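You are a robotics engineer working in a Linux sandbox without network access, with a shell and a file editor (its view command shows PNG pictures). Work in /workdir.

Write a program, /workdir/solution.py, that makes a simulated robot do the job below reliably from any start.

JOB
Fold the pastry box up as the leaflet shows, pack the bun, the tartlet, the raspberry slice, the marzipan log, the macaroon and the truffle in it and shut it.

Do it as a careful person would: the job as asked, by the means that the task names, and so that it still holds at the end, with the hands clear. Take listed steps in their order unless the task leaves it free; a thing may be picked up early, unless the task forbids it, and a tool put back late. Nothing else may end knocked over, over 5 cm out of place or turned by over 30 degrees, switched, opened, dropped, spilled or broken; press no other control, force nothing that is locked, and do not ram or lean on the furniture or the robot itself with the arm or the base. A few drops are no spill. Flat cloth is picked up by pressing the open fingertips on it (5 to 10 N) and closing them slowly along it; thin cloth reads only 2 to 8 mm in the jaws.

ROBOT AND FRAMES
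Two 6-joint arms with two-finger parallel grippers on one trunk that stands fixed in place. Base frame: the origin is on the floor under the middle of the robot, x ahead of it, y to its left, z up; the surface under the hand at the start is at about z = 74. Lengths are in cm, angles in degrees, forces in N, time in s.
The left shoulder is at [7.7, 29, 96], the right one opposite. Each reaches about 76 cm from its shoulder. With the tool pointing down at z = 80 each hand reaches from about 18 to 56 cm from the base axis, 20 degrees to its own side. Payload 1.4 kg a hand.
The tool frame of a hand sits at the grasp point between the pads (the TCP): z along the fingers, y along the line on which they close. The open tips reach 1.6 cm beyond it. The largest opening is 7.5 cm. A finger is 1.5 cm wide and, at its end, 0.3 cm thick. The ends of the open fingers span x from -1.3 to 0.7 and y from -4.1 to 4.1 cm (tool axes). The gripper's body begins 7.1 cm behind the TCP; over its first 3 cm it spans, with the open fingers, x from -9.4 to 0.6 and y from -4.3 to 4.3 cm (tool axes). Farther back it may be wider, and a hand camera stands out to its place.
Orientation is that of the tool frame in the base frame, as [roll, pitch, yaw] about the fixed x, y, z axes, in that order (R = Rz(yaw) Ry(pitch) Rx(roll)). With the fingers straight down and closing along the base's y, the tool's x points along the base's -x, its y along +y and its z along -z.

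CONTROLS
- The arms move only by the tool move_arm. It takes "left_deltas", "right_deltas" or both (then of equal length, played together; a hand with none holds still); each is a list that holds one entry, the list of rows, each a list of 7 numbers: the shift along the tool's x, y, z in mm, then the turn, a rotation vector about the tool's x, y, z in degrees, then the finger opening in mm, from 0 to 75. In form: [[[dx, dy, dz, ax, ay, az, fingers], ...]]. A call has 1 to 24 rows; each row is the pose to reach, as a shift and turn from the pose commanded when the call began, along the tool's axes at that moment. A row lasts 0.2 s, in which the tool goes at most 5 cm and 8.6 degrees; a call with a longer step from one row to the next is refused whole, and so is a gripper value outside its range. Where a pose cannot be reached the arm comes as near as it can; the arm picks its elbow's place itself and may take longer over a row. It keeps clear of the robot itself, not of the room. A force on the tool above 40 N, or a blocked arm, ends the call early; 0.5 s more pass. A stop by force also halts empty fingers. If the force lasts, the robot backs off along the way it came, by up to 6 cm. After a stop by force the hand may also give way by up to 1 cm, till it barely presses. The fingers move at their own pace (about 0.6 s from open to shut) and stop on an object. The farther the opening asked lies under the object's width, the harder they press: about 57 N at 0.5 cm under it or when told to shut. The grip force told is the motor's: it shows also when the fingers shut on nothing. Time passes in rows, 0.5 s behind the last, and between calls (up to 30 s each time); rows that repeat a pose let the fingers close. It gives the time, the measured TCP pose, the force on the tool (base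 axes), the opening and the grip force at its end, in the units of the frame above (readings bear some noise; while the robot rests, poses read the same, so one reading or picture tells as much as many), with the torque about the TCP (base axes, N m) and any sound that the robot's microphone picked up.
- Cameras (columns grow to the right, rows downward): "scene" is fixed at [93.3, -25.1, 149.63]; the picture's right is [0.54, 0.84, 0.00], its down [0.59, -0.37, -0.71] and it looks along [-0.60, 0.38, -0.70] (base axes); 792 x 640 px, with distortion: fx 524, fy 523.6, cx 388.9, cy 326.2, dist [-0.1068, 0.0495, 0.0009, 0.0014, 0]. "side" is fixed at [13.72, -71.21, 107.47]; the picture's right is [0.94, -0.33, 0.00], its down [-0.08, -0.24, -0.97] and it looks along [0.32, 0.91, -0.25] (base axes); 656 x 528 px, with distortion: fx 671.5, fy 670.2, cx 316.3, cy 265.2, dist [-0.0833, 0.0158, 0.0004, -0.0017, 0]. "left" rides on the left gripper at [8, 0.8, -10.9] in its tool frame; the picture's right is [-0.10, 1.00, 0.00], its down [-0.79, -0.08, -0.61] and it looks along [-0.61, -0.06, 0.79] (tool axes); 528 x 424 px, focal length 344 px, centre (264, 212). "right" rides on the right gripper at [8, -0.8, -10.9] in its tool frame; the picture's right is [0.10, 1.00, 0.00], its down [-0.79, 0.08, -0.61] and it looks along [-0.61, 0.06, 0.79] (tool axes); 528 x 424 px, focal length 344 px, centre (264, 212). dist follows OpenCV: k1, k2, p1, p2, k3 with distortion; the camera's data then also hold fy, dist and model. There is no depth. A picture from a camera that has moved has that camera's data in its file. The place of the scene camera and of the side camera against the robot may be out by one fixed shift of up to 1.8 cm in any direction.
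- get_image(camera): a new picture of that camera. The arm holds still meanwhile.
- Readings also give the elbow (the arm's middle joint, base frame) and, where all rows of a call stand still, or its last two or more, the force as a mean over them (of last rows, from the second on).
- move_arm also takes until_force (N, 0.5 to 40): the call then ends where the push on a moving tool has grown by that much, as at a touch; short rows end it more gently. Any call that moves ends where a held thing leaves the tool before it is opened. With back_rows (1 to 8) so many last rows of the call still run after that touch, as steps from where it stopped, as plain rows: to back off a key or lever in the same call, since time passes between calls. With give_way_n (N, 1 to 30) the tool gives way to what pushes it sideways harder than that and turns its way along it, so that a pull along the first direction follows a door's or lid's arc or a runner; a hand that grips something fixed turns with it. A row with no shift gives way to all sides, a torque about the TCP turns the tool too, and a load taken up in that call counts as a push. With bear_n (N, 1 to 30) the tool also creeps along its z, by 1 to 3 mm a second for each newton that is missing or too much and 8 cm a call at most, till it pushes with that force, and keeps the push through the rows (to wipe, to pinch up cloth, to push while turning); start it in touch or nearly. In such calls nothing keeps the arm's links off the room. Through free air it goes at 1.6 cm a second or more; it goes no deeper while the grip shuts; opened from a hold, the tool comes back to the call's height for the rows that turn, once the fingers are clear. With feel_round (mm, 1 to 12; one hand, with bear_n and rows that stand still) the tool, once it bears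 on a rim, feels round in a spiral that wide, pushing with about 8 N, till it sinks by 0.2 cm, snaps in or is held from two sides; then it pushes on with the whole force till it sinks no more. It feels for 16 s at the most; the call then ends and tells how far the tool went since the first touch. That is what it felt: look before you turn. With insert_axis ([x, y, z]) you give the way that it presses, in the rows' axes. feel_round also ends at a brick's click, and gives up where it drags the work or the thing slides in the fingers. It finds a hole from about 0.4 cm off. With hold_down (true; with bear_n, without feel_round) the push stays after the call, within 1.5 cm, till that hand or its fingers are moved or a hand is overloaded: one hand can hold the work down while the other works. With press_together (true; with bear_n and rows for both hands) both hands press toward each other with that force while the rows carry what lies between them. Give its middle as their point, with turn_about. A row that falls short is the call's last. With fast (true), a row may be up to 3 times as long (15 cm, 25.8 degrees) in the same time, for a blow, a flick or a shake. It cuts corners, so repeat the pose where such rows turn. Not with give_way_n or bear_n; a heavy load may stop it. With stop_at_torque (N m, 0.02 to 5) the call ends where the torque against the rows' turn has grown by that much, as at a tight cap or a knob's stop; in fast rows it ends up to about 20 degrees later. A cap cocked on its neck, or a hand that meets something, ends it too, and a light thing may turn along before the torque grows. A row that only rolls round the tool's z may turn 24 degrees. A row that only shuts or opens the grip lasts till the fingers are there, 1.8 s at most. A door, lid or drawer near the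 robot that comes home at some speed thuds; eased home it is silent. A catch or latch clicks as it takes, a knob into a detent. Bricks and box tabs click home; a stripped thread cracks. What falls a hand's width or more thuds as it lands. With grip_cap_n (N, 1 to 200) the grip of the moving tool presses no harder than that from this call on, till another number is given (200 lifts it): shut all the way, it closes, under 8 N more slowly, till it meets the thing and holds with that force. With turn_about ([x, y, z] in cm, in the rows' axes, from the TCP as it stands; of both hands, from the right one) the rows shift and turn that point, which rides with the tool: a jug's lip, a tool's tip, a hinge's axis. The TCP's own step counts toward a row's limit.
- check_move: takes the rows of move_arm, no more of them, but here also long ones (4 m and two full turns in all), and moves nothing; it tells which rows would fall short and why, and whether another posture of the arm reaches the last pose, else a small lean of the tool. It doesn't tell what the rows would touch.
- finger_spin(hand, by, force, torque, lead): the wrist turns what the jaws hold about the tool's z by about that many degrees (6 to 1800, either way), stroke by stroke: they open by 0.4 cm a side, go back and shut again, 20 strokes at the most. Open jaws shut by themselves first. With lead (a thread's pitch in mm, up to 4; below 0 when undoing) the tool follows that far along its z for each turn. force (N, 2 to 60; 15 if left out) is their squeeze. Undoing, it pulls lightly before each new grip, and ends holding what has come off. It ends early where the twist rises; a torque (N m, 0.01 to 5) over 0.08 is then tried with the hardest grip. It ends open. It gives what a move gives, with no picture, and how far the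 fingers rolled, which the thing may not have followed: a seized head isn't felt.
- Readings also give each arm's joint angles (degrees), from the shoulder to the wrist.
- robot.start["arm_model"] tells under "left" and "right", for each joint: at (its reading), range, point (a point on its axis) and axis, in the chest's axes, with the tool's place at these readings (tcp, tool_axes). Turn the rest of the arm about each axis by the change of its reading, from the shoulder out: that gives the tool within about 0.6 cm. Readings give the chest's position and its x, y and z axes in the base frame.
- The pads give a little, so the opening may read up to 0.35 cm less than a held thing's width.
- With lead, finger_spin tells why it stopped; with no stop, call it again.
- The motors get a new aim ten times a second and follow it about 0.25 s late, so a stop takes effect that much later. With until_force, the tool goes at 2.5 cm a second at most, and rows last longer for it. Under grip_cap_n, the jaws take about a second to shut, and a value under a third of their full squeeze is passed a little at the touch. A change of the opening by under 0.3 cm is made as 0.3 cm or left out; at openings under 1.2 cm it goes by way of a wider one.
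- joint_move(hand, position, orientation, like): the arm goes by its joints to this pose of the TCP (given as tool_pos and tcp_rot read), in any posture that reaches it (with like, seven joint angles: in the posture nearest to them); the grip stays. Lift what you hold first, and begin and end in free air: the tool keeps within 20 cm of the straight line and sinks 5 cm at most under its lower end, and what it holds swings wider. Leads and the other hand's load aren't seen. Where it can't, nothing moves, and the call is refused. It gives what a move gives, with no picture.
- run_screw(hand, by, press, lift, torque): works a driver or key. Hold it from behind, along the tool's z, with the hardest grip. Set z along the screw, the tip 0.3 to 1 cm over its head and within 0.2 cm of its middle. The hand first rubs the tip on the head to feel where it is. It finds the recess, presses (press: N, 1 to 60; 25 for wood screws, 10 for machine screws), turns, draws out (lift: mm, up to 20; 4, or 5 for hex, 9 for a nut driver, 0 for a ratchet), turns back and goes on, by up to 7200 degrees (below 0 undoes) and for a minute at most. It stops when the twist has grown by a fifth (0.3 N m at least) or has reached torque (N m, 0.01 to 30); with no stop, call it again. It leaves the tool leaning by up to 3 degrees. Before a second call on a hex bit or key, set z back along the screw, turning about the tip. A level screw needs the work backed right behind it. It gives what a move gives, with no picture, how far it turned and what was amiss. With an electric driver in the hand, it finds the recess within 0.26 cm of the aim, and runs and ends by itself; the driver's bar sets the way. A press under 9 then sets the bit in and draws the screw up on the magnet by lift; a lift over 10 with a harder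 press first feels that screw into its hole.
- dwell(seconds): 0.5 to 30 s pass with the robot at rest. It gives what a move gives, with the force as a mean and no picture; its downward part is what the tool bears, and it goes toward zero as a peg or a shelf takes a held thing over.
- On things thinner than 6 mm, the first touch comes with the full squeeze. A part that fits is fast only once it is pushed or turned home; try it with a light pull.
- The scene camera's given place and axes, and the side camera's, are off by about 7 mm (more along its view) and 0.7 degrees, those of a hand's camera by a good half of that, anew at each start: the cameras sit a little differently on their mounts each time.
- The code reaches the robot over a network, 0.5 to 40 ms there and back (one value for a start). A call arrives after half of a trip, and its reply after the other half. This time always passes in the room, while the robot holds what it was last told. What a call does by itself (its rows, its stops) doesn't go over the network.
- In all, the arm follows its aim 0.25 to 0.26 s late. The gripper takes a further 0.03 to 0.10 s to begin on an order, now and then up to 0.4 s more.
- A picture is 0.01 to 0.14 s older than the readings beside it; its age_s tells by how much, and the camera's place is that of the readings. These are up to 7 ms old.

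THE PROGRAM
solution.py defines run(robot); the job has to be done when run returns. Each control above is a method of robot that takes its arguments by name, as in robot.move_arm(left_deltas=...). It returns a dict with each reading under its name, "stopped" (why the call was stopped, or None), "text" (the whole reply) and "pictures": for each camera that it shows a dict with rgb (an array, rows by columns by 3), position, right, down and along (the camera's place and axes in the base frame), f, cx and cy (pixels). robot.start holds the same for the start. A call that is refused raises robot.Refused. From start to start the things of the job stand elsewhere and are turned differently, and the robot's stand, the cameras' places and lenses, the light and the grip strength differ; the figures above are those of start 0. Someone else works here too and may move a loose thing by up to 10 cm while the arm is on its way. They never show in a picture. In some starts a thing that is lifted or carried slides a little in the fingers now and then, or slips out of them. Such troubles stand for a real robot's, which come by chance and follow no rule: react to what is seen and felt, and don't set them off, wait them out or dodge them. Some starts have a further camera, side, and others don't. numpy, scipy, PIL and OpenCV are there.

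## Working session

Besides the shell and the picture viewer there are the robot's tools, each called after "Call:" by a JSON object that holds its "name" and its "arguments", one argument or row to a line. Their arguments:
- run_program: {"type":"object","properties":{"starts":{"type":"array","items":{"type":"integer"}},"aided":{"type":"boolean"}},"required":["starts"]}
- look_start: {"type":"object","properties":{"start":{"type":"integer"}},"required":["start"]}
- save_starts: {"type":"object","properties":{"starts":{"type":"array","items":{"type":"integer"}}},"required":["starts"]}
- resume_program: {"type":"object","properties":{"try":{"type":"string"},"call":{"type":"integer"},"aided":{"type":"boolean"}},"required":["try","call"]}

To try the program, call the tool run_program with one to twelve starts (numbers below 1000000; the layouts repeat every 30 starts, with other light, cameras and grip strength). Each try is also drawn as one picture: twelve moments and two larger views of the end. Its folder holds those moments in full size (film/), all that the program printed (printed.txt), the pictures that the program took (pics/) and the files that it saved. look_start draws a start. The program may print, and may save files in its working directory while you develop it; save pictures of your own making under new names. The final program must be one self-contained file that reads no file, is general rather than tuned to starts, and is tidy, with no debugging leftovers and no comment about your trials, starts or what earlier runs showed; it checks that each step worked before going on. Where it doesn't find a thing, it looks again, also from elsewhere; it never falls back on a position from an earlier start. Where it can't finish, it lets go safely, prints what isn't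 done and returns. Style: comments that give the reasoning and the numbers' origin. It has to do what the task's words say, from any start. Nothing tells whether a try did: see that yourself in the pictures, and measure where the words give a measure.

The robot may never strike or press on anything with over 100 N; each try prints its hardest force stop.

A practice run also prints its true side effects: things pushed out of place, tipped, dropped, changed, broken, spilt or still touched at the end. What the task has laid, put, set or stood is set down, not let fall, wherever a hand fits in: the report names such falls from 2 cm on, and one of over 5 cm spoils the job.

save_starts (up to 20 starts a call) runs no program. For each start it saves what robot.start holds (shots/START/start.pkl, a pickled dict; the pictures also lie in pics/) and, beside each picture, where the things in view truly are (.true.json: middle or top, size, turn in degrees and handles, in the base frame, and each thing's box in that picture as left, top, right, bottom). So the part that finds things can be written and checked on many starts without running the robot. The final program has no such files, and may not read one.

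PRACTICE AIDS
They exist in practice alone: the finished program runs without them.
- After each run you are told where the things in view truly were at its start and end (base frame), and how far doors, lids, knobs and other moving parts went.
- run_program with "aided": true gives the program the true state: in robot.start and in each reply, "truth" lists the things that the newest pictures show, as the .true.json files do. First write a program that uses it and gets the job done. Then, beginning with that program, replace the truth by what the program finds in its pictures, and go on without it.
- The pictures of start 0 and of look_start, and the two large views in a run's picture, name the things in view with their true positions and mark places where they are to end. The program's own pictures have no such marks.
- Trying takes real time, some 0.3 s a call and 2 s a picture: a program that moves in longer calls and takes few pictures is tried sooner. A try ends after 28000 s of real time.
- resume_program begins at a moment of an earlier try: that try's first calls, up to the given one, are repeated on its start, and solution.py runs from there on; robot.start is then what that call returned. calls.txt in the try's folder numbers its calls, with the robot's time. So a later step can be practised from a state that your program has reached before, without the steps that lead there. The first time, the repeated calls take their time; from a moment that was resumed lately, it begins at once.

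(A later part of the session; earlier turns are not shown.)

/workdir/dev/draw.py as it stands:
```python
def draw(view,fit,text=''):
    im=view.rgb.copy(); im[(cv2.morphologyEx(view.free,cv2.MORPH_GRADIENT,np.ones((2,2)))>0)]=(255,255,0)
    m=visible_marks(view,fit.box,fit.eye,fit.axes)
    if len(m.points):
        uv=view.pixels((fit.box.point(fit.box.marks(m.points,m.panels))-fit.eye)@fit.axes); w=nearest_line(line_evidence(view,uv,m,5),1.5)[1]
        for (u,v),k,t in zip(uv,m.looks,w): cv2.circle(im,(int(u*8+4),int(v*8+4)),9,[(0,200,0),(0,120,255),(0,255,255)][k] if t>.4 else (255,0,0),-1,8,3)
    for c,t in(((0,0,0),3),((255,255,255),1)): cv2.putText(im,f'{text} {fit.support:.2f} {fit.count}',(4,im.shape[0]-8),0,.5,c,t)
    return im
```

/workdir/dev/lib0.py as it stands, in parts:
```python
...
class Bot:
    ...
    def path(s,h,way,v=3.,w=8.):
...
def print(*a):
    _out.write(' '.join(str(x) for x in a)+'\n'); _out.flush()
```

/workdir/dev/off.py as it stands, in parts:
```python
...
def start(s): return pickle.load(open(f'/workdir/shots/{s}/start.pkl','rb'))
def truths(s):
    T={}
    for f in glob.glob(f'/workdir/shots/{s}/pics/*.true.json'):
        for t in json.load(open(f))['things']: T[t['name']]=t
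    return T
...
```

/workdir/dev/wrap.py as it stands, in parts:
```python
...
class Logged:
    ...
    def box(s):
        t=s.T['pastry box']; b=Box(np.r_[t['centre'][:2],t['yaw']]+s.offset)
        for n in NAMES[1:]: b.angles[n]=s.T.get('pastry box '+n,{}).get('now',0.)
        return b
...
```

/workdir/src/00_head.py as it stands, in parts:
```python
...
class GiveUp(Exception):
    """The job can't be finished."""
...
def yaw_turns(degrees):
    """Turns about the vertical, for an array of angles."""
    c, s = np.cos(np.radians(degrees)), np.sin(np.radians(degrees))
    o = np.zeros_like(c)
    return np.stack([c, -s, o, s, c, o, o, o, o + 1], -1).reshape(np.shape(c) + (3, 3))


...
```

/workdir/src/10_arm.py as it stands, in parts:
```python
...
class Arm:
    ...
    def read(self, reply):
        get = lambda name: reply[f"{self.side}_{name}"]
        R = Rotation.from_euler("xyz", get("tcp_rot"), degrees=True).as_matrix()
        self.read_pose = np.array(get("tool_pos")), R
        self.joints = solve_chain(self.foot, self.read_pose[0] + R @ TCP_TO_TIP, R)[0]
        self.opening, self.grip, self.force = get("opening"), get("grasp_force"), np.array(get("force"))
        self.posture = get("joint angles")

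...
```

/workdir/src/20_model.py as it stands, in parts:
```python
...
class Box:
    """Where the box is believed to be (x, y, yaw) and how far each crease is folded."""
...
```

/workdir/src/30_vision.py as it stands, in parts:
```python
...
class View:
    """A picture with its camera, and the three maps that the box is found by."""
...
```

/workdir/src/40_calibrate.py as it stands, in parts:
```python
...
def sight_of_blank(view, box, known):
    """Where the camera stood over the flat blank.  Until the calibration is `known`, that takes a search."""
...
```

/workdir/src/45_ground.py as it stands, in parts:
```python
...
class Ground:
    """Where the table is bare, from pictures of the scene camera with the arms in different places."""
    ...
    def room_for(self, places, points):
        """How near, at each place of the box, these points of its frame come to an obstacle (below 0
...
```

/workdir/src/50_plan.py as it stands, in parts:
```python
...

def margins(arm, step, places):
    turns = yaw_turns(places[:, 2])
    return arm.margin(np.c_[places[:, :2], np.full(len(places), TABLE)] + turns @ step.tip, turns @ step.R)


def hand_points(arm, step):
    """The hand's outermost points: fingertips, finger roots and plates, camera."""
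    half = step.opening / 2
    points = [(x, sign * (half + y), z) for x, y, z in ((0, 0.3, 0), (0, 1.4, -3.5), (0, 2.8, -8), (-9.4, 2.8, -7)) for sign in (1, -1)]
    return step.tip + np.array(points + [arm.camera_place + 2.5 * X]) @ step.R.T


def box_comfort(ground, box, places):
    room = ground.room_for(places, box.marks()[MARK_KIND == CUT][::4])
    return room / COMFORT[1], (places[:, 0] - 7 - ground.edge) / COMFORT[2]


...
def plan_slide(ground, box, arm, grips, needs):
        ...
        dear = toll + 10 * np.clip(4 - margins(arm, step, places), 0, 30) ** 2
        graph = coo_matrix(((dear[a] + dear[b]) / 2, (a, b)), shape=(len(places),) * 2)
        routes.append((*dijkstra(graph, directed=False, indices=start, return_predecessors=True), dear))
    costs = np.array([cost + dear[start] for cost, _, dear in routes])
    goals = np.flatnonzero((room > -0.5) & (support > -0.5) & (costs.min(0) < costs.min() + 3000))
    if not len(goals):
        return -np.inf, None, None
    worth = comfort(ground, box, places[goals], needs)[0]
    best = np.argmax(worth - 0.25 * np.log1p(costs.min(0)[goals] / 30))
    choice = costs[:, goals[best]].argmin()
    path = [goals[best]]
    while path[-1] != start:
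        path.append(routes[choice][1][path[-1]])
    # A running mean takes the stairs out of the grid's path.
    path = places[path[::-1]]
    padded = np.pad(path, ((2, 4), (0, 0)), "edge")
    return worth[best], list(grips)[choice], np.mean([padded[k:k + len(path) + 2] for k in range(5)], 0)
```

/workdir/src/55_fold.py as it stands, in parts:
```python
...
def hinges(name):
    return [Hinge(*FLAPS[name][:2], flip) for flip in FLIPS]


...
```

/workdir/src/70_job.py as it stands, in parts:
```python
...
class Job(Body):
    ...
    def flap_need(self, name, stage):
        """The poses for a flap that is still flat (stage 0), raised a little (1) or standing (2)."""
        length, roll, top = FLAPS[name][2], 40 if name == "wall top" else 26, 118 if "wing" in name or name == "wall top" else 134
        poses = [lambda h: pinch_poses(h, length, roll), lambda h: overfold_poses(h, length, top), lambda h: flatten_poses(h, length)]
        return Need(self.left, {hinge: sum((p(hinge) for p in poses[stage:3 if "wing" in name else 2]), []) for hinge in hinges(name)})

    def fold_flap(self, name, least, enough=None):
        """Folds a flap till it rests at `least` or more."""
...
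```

```bash
cd /workdir && cat src/70_job.py; cat dev/build.py dev/wrap.py dev/xlib.py dev/x3.py
```

```text
# ----------------------------------------------------------------------------------------- the job

def sighting(arm, target, azimuth, lean, distance):
    """The pose whose camera looks that way at the target, and has it in the clear upper part of its
    picture (26 degrees off the fingers)."""
    side = turn(UP, azimuth) @ Y
    R = turn(side, -lean) @ pointing_down(side)
    return Step(target - R @ (distance * np.array([-sin(26), 0, cos(26)]) + arm.camera_place), R, 0)


def sweep(name, top=102):
    return [{name: angle} for angle in range(0, top, 3)]


HOOKS = [{"wall top": angle, "inner wall": 0} for angle in range(0, 100, 3)]
LOCKED = {"front wall": 90, "wall top": 90, "inner wall": 90}
FRONTS = [LOCKED] + [{"front wall": front, "wall top": top, "inner wall": inner} for front in range(0, 90, 5)
                     for top, inner in ((45, 0), (53, 0), (61, 0), (68, 2), (68, 10), (68, 20), (68, 30), (68, 40), (68, 50))]
SHUT = {"back wall": 88, "lid": 91}
LIDS = [SHUT] + [{"back wall": back, "lid": lid} for back in range(0, 80, 4) for lid in range(0, min(back + 9, 66), 4)]


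class Job(Body):
    KEEP = ("mount", "ground", "checked")

    def __init__(self, robot):
        super().__init__(robot)
        self.box = self.mount = self.ground = None
        self.checked = False         # whether a look has just overruled a doubtful picture

    # ------------------------------------------------------------------------------------ moving

    def hook(self):
        return self.box.angles["wall top"] + self.box.angles["inner wall"]

    def lid(self):
        return self.box.angles["back wall"] + self.box.angles["lid"]

    def height(self):
        """How high the hands travel."""
        return max(11, self.box.marks()[:, 2].max() + 5) if self.box else 11

    def fits(self, arm, step, spare=3):
        return arm.margin(*self.box.step(step)[:2]) > spare

    def act(self, arm, steps, pace=0.7, **options):
        self.move(arm, [self.box.step(step) for step in steps], pace, **options)

    def park(self, arm, aside=40):
        """Up and off to the arm's own side, out of the other's way."""
        out = turn(UP, aside if arm is self.left else -aside) @ X
        goal = Step(arm.foot + 24 * out, pointing_down(np.cross(UP, out)), 0)
        if np.linalg.norm(arm.pose()[0] - goal.tip) > 3:
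            self.travel(arm, goal, self.height(), grip_cap_n=FREE_GRIP)

    def approach(self, arm, step):
        """To a pose near the box, with a last picture on the way: it tells whether the box is still
        there, and takes out what the calibration leaves in this posture."""
        self.travel(arm, self.box.step(hovering(step)), self.height(), grip_cap_n=FREE_GRIP)
        fit = fit_box([self.view(arm)], self.box, blurs=(5, 3.5, 2.5, 2, 1.5), roam=0.25)
        if fit.support > 0.55 and np.linalg.norm((fit.box.place - self.box.place)[:2]) < 0.8:
            self.box = fit.box
        elif fit.count > 50 and not self.checked:
            before = self.box.place
            self.look()
            self.checked = np.linalg.norm((self.box.place - before)[:2]) < 1
            if not self.checked:
                raise Trouble("the box has been moved")
            return self.approach(arm, step)
        self.checked = False
        self.act(arm, [step], 0.6)
        self.settle(arm, self.box.step(step))

    def retreat(self):
        """Lets go of whatever the hands hold, and draws them back the way they point."""
        for arm in (self.right, self.left):
            for _ in range(3):
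                tip, R = arm.pose()
                if tip[2] > TABLE + self.height() - 2:
                    break
                opening = min(arm.opening + 2, 7.5) if arm.opening > 0.08 else 0
                back = tip - 5 * R[:, 2]
                with suppress(Trouble):
                    self.move(arm, [Step(tip + 0.3 * UP, R, opening)] * 4 + [Step(back, R, opening), Step(back + 3 * UP, R, opening)],
                              0.4, grip_cap_n=FREE_GRIP)
                    break

    def until(self, done, attempt, guesses, what, tries=6):
        """Makes attempts, with a look after each, until the pictures show that it is done."""
        for _ in range(tries):
            if done():
                return
            try:
                attempt()
            except Trouble:
                self.retreat()
            self.look(*guesses)
        if not done():
            raise GiveUp(what)

    # ----------------------------------------------------------------------------------- looking

    def view(self, arm=None):
        """A new picture from that hand's camera, or else from the scene camera."""
        camera = arm.side if arm else "scene"
        picture = self.robot.get_image(camera=camera)["pictures"][camera]
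        return View(picture, arm, [a for a in (self.left, self.right) if a is not arm], self.mount)

    def survey(self, target, shunned=()):
        """Two pictures of the target from the left hand, as far apart as may be along both axes of the
        box, so that no edge moves along both lines of sight."""
        arm, marks, poses = self.left, self.box.point(self.box.marks()[::4]), []
        for azimuth, lean, distance in grid(np.arange(0, 360, 15), (-10, 0, 14), (33, 40)):
            step = sighting(arm, target, azimuth, lean, distance)
            hand = hand_points(arm, step)
            if (arm.margin(step.tip, step.R) > 4 and np.linalg.norm(hand[:, None] - marks, axis=2).min() > 5
                    and self.ground.room_for(np.zeros((1, 3)), hand - TABLE * UP)[0] > 4
                    and all(np.linalg.norm(step.tip - view.tip) > 6 for view in shunned)):
                poses.append((step, unit(target - step.tip - step.R @ arm.camera_place) @ self.box.R * (33 / distance) ** 0.5))
        if not poses:
            return []
        ways = np.array([way for _, way in poses])
        apart = np.prod(abs(ways[:, None] - ways)[..., :2], -1)
        pair = [poses[k][0] for k in np.unravel_index(apart.argmax(), apart.shape)]
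        views = []
        for step in sorted(pair, key=lambda step: abs(arm.joints_for(step.tip, step.R)[0] - arm.joints).max()):
            with suppress(Trouble):
                self.travel(arm, step, self.height(), grip_cap_n=FREE_GRIP)
            views.append(self.view(arm))
        return views

    def look(self, *guesses):
        """Finds the box's place, and for each list of guesses the angles of the creases that it names."""
        creases = [name for group in guesses for name in group[0]]
        spot = np.mean([crease_of(name)[0] for name in creases or ["base"]], 0) * 0.6 + 2 * UP
        with suppress(Trouble):
            self.park(self.right)
        views, box = [], self.box
        for attempt in range(4):
            views = views[-2:] + self.survey(box.point(spot), views)
            fit = fit_box(views, box, unknown=creases)
            if fit.support < 0.65:
                fit = max(fit, find_box(views, box, 6, 18, 0.7, creases), key=merit)
            if fit.support > 0.5:
                box = fit.box
                for group in guesses:
                    box = best_guess(views, box, group)
                fit = fit_box(views, box, creases, blurs=(4, 3, 2, 1.5, 1.5), roam=0.5)
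                self.last = fit
                if fit.support > 0.55 and fit.doubt[:2].max() < 0.3:
                    self.box = fit.box
                    return
            if attempt % 2 == 0 and fit.support <= 0.5:   # it may have been moved far: ask the scene camera
                with suppress(Trouble):
                    self.park(self.left)
                box = self.box = find_box([self.view()], box, 15, 60, 1.2, creases, play=(0.01, 0.01)).box
                views = []
        raise GiveUp("the box can't be made out")

    def calibrate(self, arm, doubt):
        """Tells whether the pictures agree."""
        x, y = self.box.place[:2]
        over, sights = np.array([np.clip(x, 31, 45), y if arm is self.left else min(y - 8, 12), TABLE]), []
        for step in list(calibration_steps(arm, over)):
            with suppress(Trouble):
                self.travel(arm, step, self.height())
            view = self.view(arm)
            fit = sight_of_blank(view, self.box, len(sights) > 2)
            if fit.support > 0.65:
                sights.append((view, fit))
                arm.calibration, place, misfits = solve_calibration(arm, sights, self.box.place, doubt)
        if len(sights) < 5 or (misfits < 2.5).sum() < max(5, len(sights) - 1):
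            arm.calibration = np.zeros(15)
            return False
        self.box.place = place
        return True

    def get_bearings(self):
        """Finds the blank, calibrates the left arm and the scene camera on it, and maps the table."""
        views = [View(self.robot.start["pictures"]["scene"], None, (self.left, self.right))]
        for aside in (40, 15, 30, 0):
            self.park(self.right, aside)
            views.append(self.view())
            first = find_box(views[-1:], Box((40, 17, 0)), 30, 180, 1.5, play=(0.01, 0.01))
            self.box = first.box.copy()
            calibrated = first.support > 0.45 and self.calibrate(self.left, [1.5] * 3)
            self.park(self.left)
            self.park(self.right, -15)
            views.append(self.view())
            again = fit_box(views[-1:], first.box, play=(0.01, 0.01))
            if calibrated and again.support > 0.45 and np.linalg.norm((again.box.place - first.box.place)[:2]) < 1:
                break
        else:
            raise GiveUp("the blank can't be made out")
        fit = sight_of_blank(views[-1], self.box, False)
        self.mount = fit.eye, fit.axes
        for view in views:
            view.eye, view.axes = self.mount
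        self.ground = Ground(views, self.box)
        self.park(self.right)

    # ----------------------------------------------------------------------------------- sliding

    def make_room(self, *needs):
        """Slides the box to where it suits the needs, unless it does already.  Gives the way for each."""
        for moves_left in range(3, -1, -1):
            worth, ways = comfort(self.ground, self.box, self.box.place[None], needs)
            walls = {(hinge, min(self.box.angles[name], 90)): None for name in ("left side", "right side")
                     for hinge in hinges(name) if self.box.angles[name] > 60}
            if worth[0] > 0.55 or not walls or not moves_left:
                break
            grips = {(hinge, angle): hinge.gripping(angle, 0, 2.5) for hinge, angle in walls}
            best, grip, path = plan_slide(self.ground, self.box, self.left, grips, needs)
            if best < worth[0] + 0.25:
                break
            self.slide(*grip, path)
        if worth[0] < -1.2:
            raise GiveUp("there is no room to work on the box")
        return [way[0] for way in ways]

    def slide(self, hinge, angle, path):
        """Takes the box by a side wall and slides it along the path."""
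        arm, at = self.left, lambda opening, depth=2.5: hinge.gripping(angle, opening, depth)
        self.park(self.right)
        self.approach(arm, at(3, 6.5))
        self.act(arm, [at(3)] + [at(0)] * 4, 0.5)
        if arm.opening < 0.08:
            raise Trouble("the fingers missed the side wall")
        self.move(arm, [Box(place).step(at(0)) for place in path])
        self.box.place = path[-1]
        self.settle(arm, self.box.step(at(0)))
        self.act(arm, [at(3)] * 3 + [at(3, 8)])
        self.look()

    # ------------------------------------------------------------------------------- the folds

    def flap_need(self, name, stage):
        """The poses for a flap that is still flat (stage 0), raised a little (1) or standing (2)."""
        length, roll, top = FLAPS[name][2], 40 if name == "wall top" else 26, 118 if "wing" in name or name == "wall top" else 134
        poses = [lambda h: pinch_poses(h, length, roll), lambda h: overfold_poses(h, length, top), lambda h: flatten_poses(h, length)]
        return Need(self.left, {hinge: sum((p(hinge) for p in poses[stage:3 if "wing" in name else 2]), []) for hinge in hinges(name)})

    def fold_flap(self, name, least, enough=None):
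        """Folds a flap till it rests at `least` or more."""
        length, angle = FLAPS[name][2], lambda: self.box.angles[name]

        def attempt():
            stage = 0 if angle() < 17 else 2 if angle() > 62 and "wing" in name else 1
            hinge, = self.make_room(self.flap_need(name, stage))
            if stage == 0:
                pinch_up(self, hinge, length, angle())
            elif stage == 1:
                overfold(self, hinge, length, angle(), 141)
            else:
                flatten(self, hinge, length, angle())

        self.until(lambda: angle() >= (enough or least), attempt, [sweep(name)], f"the {name} isn't folded", 9)

    def fold_sides(self):
        """The side that is easier where the blank lies comes first: it is the handle to slide it by."""
        ease = lambda name: comfort(self.ground, self.box, self.box.place[None], [self.flap_need(name, 0)])[0][0]
        first, second = sorted(("left side", "right side"), key=ease, reverse=True)
        self.fold_flap(first, 62)
        for name in (second, first):
            self.fold_flap(name, 76)

    def calibrate_right(self):
        self.make_room(hold_need(self.right, 0, -16.5, -45), *(ear_need(self.left, name) for name in EARS))
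        for _ in range(3):
            self.park(self.left)
            if self.calibrate(self.right, [0.01] * 3):
                return
            self.look()
        raise GiveUp("the right hand can't make out the box")

    def fold_ears(self):
        unfolded = lambda: [name for name in EARS if self.box.angles[name] < (85 if "back" in name else 68)]

        def attempt():
            names = unfolded()
            hold, *flips = self.make_room(hold_need(self.right, 0, -16.5, -45), *(ear_need(self.left, name) for name in names))
            self.park(self.left)
            hold_down(self, self.right, hold)
            for name, flip in zip(names, flips):
                fold_ear(self, name, flip)
            let_go(self, self.right, hold)

        self.until(lambda: not unfolded(), attempt, [sweep(name, 112) for name in EARS], "the ears aren't folded in", 5)

    def crease_hook(self):
        """The inner tip stays off the wall top, so that the bend goes into the outer of its two creases."""
        def attempt():
            hinge, = self.make_room(self.flap_need("wall top", int(self.hook() > 22)))
            if self.hook() > 22:
                overfold(self, hinge, 5.37, self.hook(), 118, least=2.2)
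            else:
                pinch_up(self, hinge, 5.37, self.hook(), top=46, inside=1.3, slack=-0.3 if self.hook() < 10 else 0.4, squeeze=7)

        self.until(lambda: self.hook() > 54, attempt, [HOOKS], "the inner wall isn't creased", 10)

    def fold_front(self):
        angles = lambda: self.box.angles

        def attempt():
            hold, way = self.make_room(hold_need(self.left, -2.5, 2, 28), front_need(self.right))
            self.park(self.right)
            hold_down(self, self.left, hold)
            front = angles()["front wall"]
            (lift_front if front < 17 else raise_front if front < 40 else lock_front)(self, way)
            self.park(self.right)
            let_go(self, self.left, hold)

        self.until(lambda: angles()["front wall"] > 80 and self.hook() > 165, attempt, [FRONTS], "the front wall isn't locked", 9)
        self.box.angles.update(LOCKED, **dict.fromkeys(("left side", "right side", "left front ear", "right front ear"), 90))

    def fold_back(self):
        def attempt():
            flip, skew, hold, _ = self.make_room(*lid_needs(self))
            self.park(self.left)
            hold_down(self, self.right, hold)
            if self.lid() < 13:
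                lift_lid(self, flip)
            else:
                raise_back(self, skew)
            let_go(self, self.right, hold)

        self.until(lambda: self.lid() > 40, attempt, [LIDS], "the back wall isn't folded")

    def shut(self):
        def attempt():
            _, skew, _, way = self.make_room(*lid_needs(self))
            self.park(self.left)
            shut_lid(self, skew, way)

        self.until(lambda: self.lid() > 172, attempt, [LIDS], "the box isn't shut", 5)


import sys,glob,pickle,base64
src=''.join(open(f).read() for f in sorted(glob.glob('/workdir/src/*.py')))
res=None
if len(sys.argv)>2:
    d=glob.glob(f'/workdir/runs/{sys.argv[2]}*')[0]; n,b=pickle.load(open(d+'/marks.pkl','rb'))[sys.argv[3]]; res=(n,base64.b64encode(b).decode()); print('resume',d.split('/')[-1],n)
code=src+open('/workdir/dev/wrap.py').read()+open('/workdir/dev/xlib.py').read()+f'\nRESUME={res!r}\n'+open(f'/workdir/dev/{sys.argv[1]}.py').read()
compile(code,'s','exec'); open('/workdir/solution.py','w').write(code)

# ================= dev only =================
import pickle, base64, time, traceback
np.set_printoptions(precision=2, suppress=True, linewidth=200)
_out=open('out.txt','w')
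def say(*a):
    _out.write(' '.join(str(x) for x in a)+'\n'); _out.flush()
SHORT={'front wall':'F','wall top':'T','inner wall':'I','back wall':'B','lid':'L','lid flap':'LF','right side':'rS','left side':'lS','right front ear':'rFE','left front ear':'lFE','right back ear':'rBE','left back ear':'lBE','right lid wing':'rW','left lid wing':'lW'}
class Logged:
    def __init__(s,robot,n0=0):
        s.r=robot; s.start=robot.start; s.Refused=robot.Refused; s.n=n0; s.log=[]; s.T={}; s.shown={}; s.job=None; s.marks={}; s.offset=np.zeros(3); s.verbose=True; s.sides=['left']; s.see(robot.start)
    def see(s,rep):
        t=rep.get('truth') or []
        for x in (t if isinstance(t,list) else t['things']): s.T[x['name']]=x
    def __getattr__(s,name):
        def call(**k):
            rep=getattr(s.r,name)(**k); s.n+=1; s.see(rep); j=s.job
            st=None if j is None or getattr(j,'box',None) is None else dict(place=j.box.place.copy(),angles=dict(j.box.angles),cal=[j.left.calibration.copy(),j.right.calibration.copy()])
            s.log.append((s.n,name,k,dict(rep),st,dict(s.T)))
            if name=='move_arm': s.sides=[h for h in('left','right') if h+'_deltas' in k]
            if name not in('get_image','check_move'):
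                odd=[l for l in rep['text'].split('\n') if l and not l.startswith(('t:','left_','right_','chest','left joints allow','right joints allow','stops so far'))]
                if odd: say('   NOTE',s.n,' | '.join(odd)[:170])
                if s.verbose and j is not None and getattr(j,'box',None) is not None:
                    pass
                    for h in getattr(s,'sides',['left']):
                        arm=getattr(j,h); arm.read(rep); s.line(arm,rep)
            return rep
        return call
    def box(s):
        t=s.T['pastry box']; b=Box(np.r_[t['centre'][:2],t['yaw']]+s.offset)
        for n in NAMES[1:]: b.angles[n]=s.T.get('pastry box '+n,{}).get('now',0.)
        return b
    def line(s,arm,rep):
        b=s.box() if 'pastry box' in s.T else s.job.box; tip,R=arm.pose(); p=(tip-b.origin)@b.R; ch=[]
        if 'pastry box' in s.T:
            for n in NAMES[1:]:
                if abs(b.angles[n]-s.shown.get(n,0))>.7: ch.append(f'{SHORT[n]}={b.angles[n]:.0f}'); s.shown[n]=b.angles[n]
            t=s.T['pastry box']; pl=np.r_[b.place,t['tilt']]
            if np.abs(pl-s.shown.get('pl',0)).max()>.25: ch.append('@%.1f,%.1f,%.1f t%.0f'%tuple(pl)); s.shown['pl']=pl
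        z=b.R.T@R[:,2]; f=b.R.T@np.array(rep.get(arm.side+'_mean force',arm.force))
        say(f"{s.n} {arm.side[0]} {p[0]:.1f},{p[1]:.1f},{p[2]:.2f} z{np.degrees(np.arcsin(z[0])):.0f},{np.degrees(np.arcsin(z[1])):.0f} o{arm.opening:.2f} g{arm.grip:.0f} f{f[0]:.0f},{f[1]:.0f},{f[2]:.0f}",*ch)
    def mark(s,name):
        j=s.job; say('== MARK',name,s.n)
        s.marks[name]=(s.n,pickle.dumps(dict(T=s.T,offset=s.offset,arms=[{k:getattr(a,k) for k in('calibration','aim','aim_opening','sure')} for a in(j.left,j.right)],box=(j.box.place,j.box.angles),extra={k:v for k,v in j.__dict__.items() if k in getattr(j,'KEEP',())})))
def run(robot):
    r=Logged(robot,RESUME[0] if RESUME else 0); job=(Job if 'Job' in globals() else Body)(r); r.job=job
    if RESUME:
        d=pickle.loads(base64.b64decode(RESUME[1])); r.T={**d['T'],**r.T}; r.offset=d.get('offset',np.zeros(3))
        for a,x in zip((job.left,job.right),d['arms']): a.__dict__.update(x)
        job.box=Box(*d['box']); job.__dict__.update(d['extra'])
    try: main(job)
    except Exception: say('!!'+traceback.format_exc()[-700:])
    finally: say('END',r.n,r.log[-1][3].get('t') if r.log else 0); pickle.dump(r.log,open('log.pkl','wb')); pickle.dump(r.marks,open('marks.pkl','wb'))
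# tracing of the real program
def _trace(owner,name,after=None,before=None):
    f=owner[name] if isinstance(owner,dict) else getattr(owner,name)
    def g(*a,**k):
        if before: before(*a,**k)
        try: out=f(*a,**k)
        except Trouble as e:
            if before: say('>> Trouble in',name,str(e)[:110])
            raise
        if after: after(out,*a,**k)
        return out
    if isinstance(owner,dict): owner[name]=g
    else: setattr(owner,name,g)
def _short(a): return ' '.join((f'H{x.point[0]:.0f},{x.point[1]:.0f}f{x.flip}' if isinstance(x,Hinge) else f'{x:.0f}' if isinstance(x,float) else x.side if isinstance(x,Arm) else str(x)) for x in a)
for _n in('pinch_up','overfold','flatten','fold_ear','hold_down','lift_front','raise_front','lock_front','lift_lid','raise_back','shut_lid'):
    _trace(globals(),_n,before=lambda job,*a,_n=_n,**k: say('>>',job.robot.n,_n,_short(a)))
def _looked(out,job,*g):
    r=job.robot; names=[n for x in g for n in x[0]]; f=job.last
    if 'pastry box' not in r.T: return say('>>',r.n,'look',job.box.place,*[f'{SHORT[n]}={job.box.angles[n]:.0f}' for n in names],f's{f.support:.2f}')
    b=r.box(); e=job.box.place-b.place; e[2]=wrap(e[2])
    say('>>',r.n,'look @%.1f,%.1f,%.0f err %.1f,%.1f,%.1f'%(*job.box.place,*e),*[f'{SHORT[n]}={job.box.angles[n]:.0f}/{b.angles[n]:.0f}' for n in NAMES[1:] if n in names or abs(job.box.angles[n]-b.angles[n])>6],f's{f.support:.2f}')
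    if TRUE_ANGLES: job.box.angles.update({n:b.angles[n] for n in names})
_trace(Job,'look',after=_looked)
_trace(Job,'slide',before=lambda job,h,a,path: say('>>',job.robot.n,'slide',_short([h]),path[-1].round(0),len(path)))
_trace(globals(),'plan_slide',after=lambda out,*a: say('>> plan %.2f'%out[0]))
_trace(globals(),'comfort',after=lambda out,g,b,p,n: len(p)==1 and out[0][0]<.55 and say('>> comfort %.2f'%out[0][0]))
_trace(Job,'calibrate',after=lambda out,job,arm,d: say('>>',job.robot.n,'cal',arm.side,out,arm.calibration[:9].round(1)))
_trace(Job,'approach',before=lambda *a: None)
def _bear(out,job):
    r=job.robot
    if 'pastry box' in r.T: r.offset=job.box.place-r.box().place; r.offset[2]=wrap(r.offset[2])
    say('>> bearings',job.box.place,r.offset,'edge',job.ground.edge)
_trace(Job,'get_bearings',after=_bear)
TRUE_ANGLES=False
STAGES=dict(bearings=lambda j:j.get_bearings(),sides=lambda j:j.fold_sides(),rcal=lambda j:j.calibrate_right(),ears=lambda j:j.fold_ears(),hook=lambda j:j.crease_hook(),front=lambda j:j.fold_front(),
  wings=lambda j:[j.fold_flap(n,86) for n in('left lid wing','right lid wing')],flap=lambda j:j.fold_flap('lid flap',74),back=lambda j:j.fold_back(),shut=lambda j:j.shut())
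def stages(job,a,b):
    k=list(STAGES)
    for n in k[k.index(a):k.index(b)+1]: STAGES[n](job); job.robot.mark(n)
TRUE_ANGLES=True
def main(job): stages(job,'bearings','shut')
```

```bash
cd /workdir && cat dev/t7.py dev/off.py; cat > dev/t8.py <<'EOF'
import sys; sys.path.insert(0,'/workdir/dev')
from off import *
exec(open('/workdir/dev/t7.py').read().split('for ')[0]) if False else None
EOF
```

```text
# planner dry run over all layouts
exec(open('/workdir/dev/off.py').read())
class Rb: pass
for s in sys.argv[1:]:
    st=start(int(s)); rb=Rb(); rb.start=st; job=Job(rb); V=[View(st['pictures']['scene'],None,[job.left,job.right])]; T=truths(int(s)); b=Box((*T['pastry box']['centre'][:2],T['pastry box']['yaw']))
    f=sight_of_blank(V[0],b,False); V[0].eye,V[0].axes=f.eye,f.axes; job.box=b; job.ground=Ground(V,b); out=[]; t=time.time()
    def slide(h,a,path):
        room=box_comfort(job.ground,job.box,path)[0].min()*1.5; m=margins(job.left,h.gripping(a,0,2.5),path).min()
        job.box.place=path[-1]; out.append('>%.0f,%.0f,%.0f'%tuple(path[-1])+(f'(room {room:.1f})' if room<.3 else '')+(f'(m {m:.0f})' if m<2 else ''))
    job.slide=slide
    def go(tag,needs,**ang):
        try: job.make_room(*needs)
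        except GiveUp: out.append('GIVEUP')
        w=comfort(job.ground,job.box,job.box.place[None],needs)[0][0]; out.append(tag+(f'!{w:.1f}' if w<.5 else '')); job.box.angles.update(ang)
    ease=lambda name: comfort(job.ground,job.box,job.box.place[None],[job.flap_need(name,0)])[0][0]
    for n in sorted(("left side","right side"),key=ease,reverse=True): go(n[0]+'S',[job.flap_need(n,0)],**{n:81})
    go('ears',[hold_need(job.right,0,-16.5,-45),*(ear_need(job.left,n) for n in EARS)],**dict.fromkeys(EARS,85))
    go('hook',[job.flap_need('wall top',0)],**{'wall top':62})
    go('front',[hold_need(job.left,-2.5,2,28),front_need(job.right)],**LOCKED)
    for n in('left lid wing','right lid wing','lid flap'): go(n[0]+n[-1],[job.flap_need(n,0)],**{n:85})
    go('lid',lid_needs(job))
    print(s,'e%.0f'%job.ground.edge,*out,'%.0fs'%(time.time()-t),flush=True)
# offline: real modules + helpers
import sys,glob,json,pickle,time,os
exec(''.join(open(f).read() for f in sorted(glob.glob('/workdir/src/*.py'))))
np.set_printoptions(precision=2, suppress=True, linewidth=170)
if os.path.exists('/tmp/m.png'): os.remove('/tmp/m.png')
def start(s): return pickle.load(open(f'/workdir/shots/{s}/start.pkl','rb'))
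def truths(s):
    T={}
    for f in glob.glob(f'/workdir/shots/{s}/pics/*.true.json'):
        for t in json.load(open(f))['things']: T[t['name']]=t
    return T
def tile(ims,cols,f=1.,name='/tmp/m.png'):
    H=max(i.shape[0] for i in ims); W=max(i.shape[1] for i in ims); ims=[np.pad(i,((0,H-i.shape[0]),(0,W-i.shape[1]),(0,0))) for i in ims]
    ims=[cv2.resize(i,None,fx=f,fy=f,interpolation=cv2.INTER_AREA) for i in ims]; ims+=[ims[0]*0]*(-len(ims)%cols)
    cv2.imwrite(name,np.vstack([np.hstack(ims[i:i+cols]) for i in range(0,len(ims),cols)])[...,::-1])
exec(open('/workdir/dev/draw.py').read())
def load(run): return pickle.load(open(glob.glob(f'/workdir/runs/{run}*')[0]+'/log.pkl','rb'))
def tbox(T):
    t=T['pastry box']; b=Box((*t['centre'][:2],t['yaw']))
    for n in NAMES[1:]: b.angles[n]=T.get('pastry box '+n,{}).get('now',0.)
    return b
def views(run,cal=None):
    "yield n,camera,view,true box,arm"
    log=load(run); s=int(glob.glob(f'/workdir/runs/{run}*')[0].split('start')[-1])%30; st=start(s); A={h:Arm(h,st) for h in('left','right')}
    for n,name,k,rep,state,T in log:
        if name=='get_image':
            c=k['camera']; arm=A.get(c)
            if arm: arm.calibration=(state['cal'] if cal is None else log[cal][4]['cal'])[c=='right']
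            if n==log[0][0]: continue
            yield n,c,View(rep['pictures'][c],arm,[a for a in A.values() if a is not arm]),(tbox(T) if 'pastry box' in T else None),arm
        elif 'left_tool_pos' in rep:
            for a in A.values(): a.read(rep)
```

```bash
cd /workdir && cat > dev/t8.py <<'EOF'
exec(open('/workdir/dev/off.py').read())
class Rb: pass
for s in sys.argv[1:]:
    st=start(int(s)); rb=Rb(); rb.start=st; job=Job(rb); V=[View(st['pictures']['scene'],None,[job.left,job.right])]; T=truths(int(s)); b=Box((*T['pastry box']['centre'][:2],T['pastry box']['yaw']))
    f=sight_of_blank(V[0],b,False); V[0].eye,V[0].axes=f.eye,f.axes; job.box=b; job.ground=g=Ground(V,b); P=b.place[None]
    print(s,b.place.round(0),'edge',g.edge,'box',[round(float(x[0]),1) for x in box_comfort(g,b,P)])
    for n in ("left side","right side"):
        for h,steps in job.flap_need(n,0).ways.items():
            print('  ',n[0],h.flip,'m',[int(margins(job.left,t,P)[0]) for t in steps],'r',[round(float(g.room_for(P,hand_points(job.left,t))[0]),1) for t in steps],'p',[round(float((P[:,0]+(yaw_turns(P[:,2])@t.at)[:,0]-g.edge)[0]),1) for t in steps if t.force is not None and t.force[2]<-5])
EOF
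python dev/t8.py 5 25 18 22 26 28
```

```text
5 [49. 13.  2.] edge 23.5 box [1.0, 9.4]
   l 1 m [4, 4, 10, 0, 3, -30, 5] r [23.3, 21.2, 19.9, 23.2, 22.4, 18.3, 23.4] p [18.8, 17.4, 16.6]
   l -1 m [35, 50, 9, 37, 51, -28, 33] r [26.6, 21.2, 21.3, 23.2, 22.4, 16.6, 26.6] p [18.8, 17.4, 16.6]
   r 1 m [-23, -19, 22, -47, -33, 51, -17] r [8.7, 7.1, 10.9, 3.4, 6.3, 13.7, 10.1] p [32.6, 34.0, 34.8]
   r -1 m [-12, -8, 12, -37, -23, 13, -6] r [3.4, 1.8, 6.6, 0.5, 4.9, 12.2, 5.9] p [32.6, 34.0, 34.8]
25 [48. 22. 19.] edge 28.0 box [4.8, 6.4]
   l 1 m [-4, -4, 4, -10, -6, -5, -2] r [29.3, 27.0, 25.3, 27.5, 27.1, 23.6, 29.4] p [13.2, 12.0, 11.1]
   l -1 m [38, 54, 19, 41, 54, -20, 36] r [29.1, 27.0, 25.3, 27.5, 27.1, 23.6, 29.2] p [13.2, 12.0, 11.1]
   r 1 m [-8, -3, 36, -31, -17, 57, -3] r [7.8, 6.2, 9.9, 4.5, 10.2, 13.7, 11.1] p [26.4, 27.6, 28.5]
   r -1 m [5, 8, 7, -18, -6, 7, 8] r [7.8, 6.2, 9.9, 4.5, 10.2, 13.7, 11.7] p [26.4, 27.6, 28.5]
18 [ 37.   6. -80.] edge 13.0 box [1.9, 8.6]
   l 1 m [28, 28, 27, 25, 27, -1, 30] r [8.4, 6.8, 8.1, 7.7, 7.3, 12.4, 8.6] p [22.9, 22.7, 22.5]
   l -1 m [-21, -21, -8, -31, -24, 2, -19] r [10.4, 8.8, 13.3, 7.3, 8.4, 16.6, 11.9] p [22.9, 22.7, 22.5]
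   r 1 m [0, 0, -3, 1, 1, -4, -1] r [27.0, 5.1, 7.9, 4.9, 10.7, 12.2, 27.1] p [25.3, 25.5, 25.7]
   r -1 m [5, 9, 39, -15, -4, 36, 10] r [22.6, 5.1, 7.9, 4.9, 10.7, 12.2, 22.7] p [25.3, 25.5, 25.7]
22 [ 41.  16. -17.] edge 18.5 box [1.7, 7.6]
   l 1 m [27, 27, 27, 11, 24, -1, 29] r [27.4, 25.8, 24.0, 31.2, 29.4, 22.8, 27.5] p [15.7, 14.4, 13.5]
   l -1 m [17, 17, 26, 1, 15, -2, 23] r [32.0, 29.5, 26.7, 32.5, 31.3, 20.9, 31.5] p [15.7, 14.4, 13.5]
   r 1 m [11, 16, 38, -13, 0, 35, 17] r [13.9, 12.3, 16.7, 9.0, 11.6, 19.3, 15.2] p [28.9, 30.2, 31.1]
   r -1 m [14, 19, 28, -11, 3, 28, 20] r [9.2, 7.6, 12.2, 6.6, 10.5, 17.4, 11.5] p [28.9, 30.2, 31.1]
26 [46. 26. 11.] edge 28.0 box [0.7, 5.6]
   l 1 m [13, 13, 17, 9, 12, -5, 13] r [35.8, 16.9, 17.0, 17.5, 17.2, 17.2, 35.9] p [11.5, 10.2, 9.3]
   l -1 m [42, 46, 22, 29, 44, -11, 40] r [37.1, 16.9, 17.0, 17.5, 17.2, 17.2, 37.2] p [11.5, 10.2, 9.3]
   r 1 m [0, 3, 47, -25, -11, 46, 5] r [16.9, 15.3, 17.9, 13.5, 18.0, 22.0, 19.9] p [25.1, 26.4, 27.3]
   r -1 m [7, 11, 18, -18, -6, 19, 13] r [13.8, 12.2, 17.9, 10.0, 16.1, 22.0, 17.6] p [25.1, 26.4, 27.3]
28 [44. 27. 16.] edge 26.5 box [3.1, 5.3]
   l 1 m [7, 7, 14, 2, 6, 1, 8] r [25.5, 23.6, 22.0, 24.4, 23.7, 20.7, 25.6] p [10.9, 9.7, 8.8]
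   l -1 m [39, 39, 26, 24, 37, -3, 41] r [27.7, 23.6, 23.6, 24.4, 23.7, 19.4, 27.8] p [10.9, 9.7, 8.8]
   r 1 m [8, 12, 50, -15, -6, 50, 14] r [10.2, 8.7, 10.7, 4.9, 8.3, 13.9, 12.4] p [24.3, 25.5, 26.4]
   r -1 m [16, 16, 15, -8, 7, 16, 16] r [3.9, 2.3, 8.4, 0.1, 6.4, 13.9, 7.5] p [24.3, 25.5, 26.4]
```

```bash
cd /workdir && python - <<'EOF'
import re
p='src/70_job.py'; s=open(p).read()
s=s.replace('''for hinge in hinges(name) if self.box.angles[name] > 60}''','''for hinge in hinges(name) if self.box.angles[name] > 45}''')
s=s.replace('''        if worth[0] < -1.2:
            raise GiveUp("there is no room to work on the box")
''','')
s=s.replace("self.fold_flap(first, 62)","self.fold_flap(first, 50)")
s=s.replace("def fold_flap(self, name, least, enough=None)","def fold_flap(self, name, least)").replace("(enough or least)","least")
open(p,'w').write(s)
p='src/50_plan.py'; s=open(p).read()
s=s.replace('''    best = np.argmax(worth - 0.25 * np.log1p(costs.min(0)[goals] / 30))''','''    best = np.argmax(np.minimum(worth, 1.3) - 0.2 * np.log1p(costs.min(0)[goals] / 30) - np.linalg.norm((places[goals] - HOME) / [60, 60, 150], axis=1))''')
s=s.replace('''

def margins(arm''','''HOME = np.array([37, 22, 0])            # the place that suits most steps; staying near it saves moves


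def margins(arm''',1)
open(p,'w').write(s)
EOF
sed -n 1,12p src/50_plan.py; python dev/t7.py 0 2 5 7 8 9 10 14 18 20 22 25 26 2>&1 | cut -c1-260
```

```text
# -------------------------------------------------------------------------- a place for each step

# No one place of the box suits every fold, and the table has little room to spare.  So each step
# names its needs: for a hand, the poses (in the box's frame) of each way in which it could be done.
Need = namedtuple("Need", "arm ways")
COMFORT = np.array([6.0, 1.5, 2.0])     # to spare: degrees in the joints, cm to obstacles, cm to the table's edge
HOME = np.array([37, 22, 0])            # the place that suits most steps; staying near it saves moves


def margins(arm, step, places):
    turns = yaw_turns(places[:, 2])
    return arm.margin(np.c_[places[:, :2], np.full(len(places), TABLE)] + turns @ step.tip, turns @ step.R)
0 e13 rS >39,24,22 lS >37,22,-2 ears hook front >37,22,-8 lg rg lp lid 5s
2 e18 lS >35,13,-75 rS >38,22,-3 ears hook front >40,22,-3 lg >38,22,0 rg lp lid 7s
5 e24 rS!-2.1 lS!-4.8 >37,23,-1 ears hook front >39,23,-4 lg >37,22,-1 rg lp lid 7s
7 e14 rS >39,19,24 lS >37,32,3 ears hook >37,22,3 front >35,26,-12 lg >36,22,0 rg lp lid 8s
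8 e13 lS rS >39,27,5 ears hook >38,23,2 front >32,16,-19 lg >36,21,5 rg lp lid 7s
9 e13 lS rS >37,25,2 ears hook front >34,6,-16 lg >35,21,5 rg lp >37,22,2 lid 8s
10 e18 lS rS >37,29,-1 ears hook >35,25,8 front >38,23,-7 lg rg lp lid 7s
14 e18 lS rS >40,29,7 ears hook >34,26,10 front >37,20,-8 lg >37,21,-2 rg lp lid 8s
18 e13 lS!-0.3 >37,12,-92 rS >36,24,4 ears hook front >23,1,-50 lg rg lp >37,22,1 lid 6s
20 e18 rS >39,21,22 lS >36,23,1 ears hook front >32,3,-20 lg rg >37,22,1 lp lid 5s
22 e18 lS!-0.2 >38,22,-2 rS ears hook front >39,22,-5 lg rg lp lid 3s
25 e28 lS!-1.8 >38,22,1 rS ears hook front >39,22,-5 lg rg lp lid 3s
26 e28 lS!-0.9 >38,28,2 rS ears hook >38,24,14 front >39,23,-4 lg >38,23,-1 rg lp lid 7s
```

```bash
cd /workdir && python - <<'EOF'
p='src/50_plan.py'; s=open(p).read()
s=s.replace("np.minimum(worth, 1.3) - 0.2 *","np.minimum(worth, 1.1) - 0.15 *").replace("/ [60, 60, 150]","/ [40, 40, 100]")
open(p,'w').write(s)
p='src/70_job.py'; s=open(p).read()
s=s.replace('''    def flap_need(self, name, stage):''','''    def flap_need(self, name, stage, top=134):''')
s=s.replace('''118 if "wing" in name or name == "wall top" else 134''','''118 if "wing" in name or name == "wall top" else top''')
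s=s.replace("self.flap_need(name, stage))\n            if stage == 0","self.flap_need(name, stage, min(least / 0.62 + 12, 134)))\n            if stage == 0")
s=s.replace("[self.flap_need(name, 0)])[0][0]","[self.flap_need(name, 0, 95)])[0][0]")
open(p,'w').write(s)
p='dev/t7.py'; s=open(p).read()
s=s.replace("[job.flap_need(name,0)])[0][0]","[job.flap_need(name,0,95)])[0][0]")
open(p,'w').write(s)
EOF
python dev/t7.py 5 8 9 18 20 2>&1 | cut -c1-260; python dev/build.py x3
```

```text
5 e24 lS!-4.8 >37,22,-1 rS ears hook front >37,22,-7 lg rg lp lid 3s
8 e13 lS rS >37,27,-1 ears hook >37,23,-1 front >33,16,-16 lg >36,22,5 rg lp lid 7s
9 e13 lS rS >37,24,2 ears hook front >33,8,-16 lg >36,21,5 rg lp lid 6s
18 e13 lS!-0.3 >37,12,-92 rS >36,24,4 ears hook front >23,1,-44 lg rg lp >37,22,1 lid 6s
20 e18 rS >40,22,19 lS >36,23,1 ears hook front >32,3,-17 lg rg >37,22,1 lp lid 6s
```

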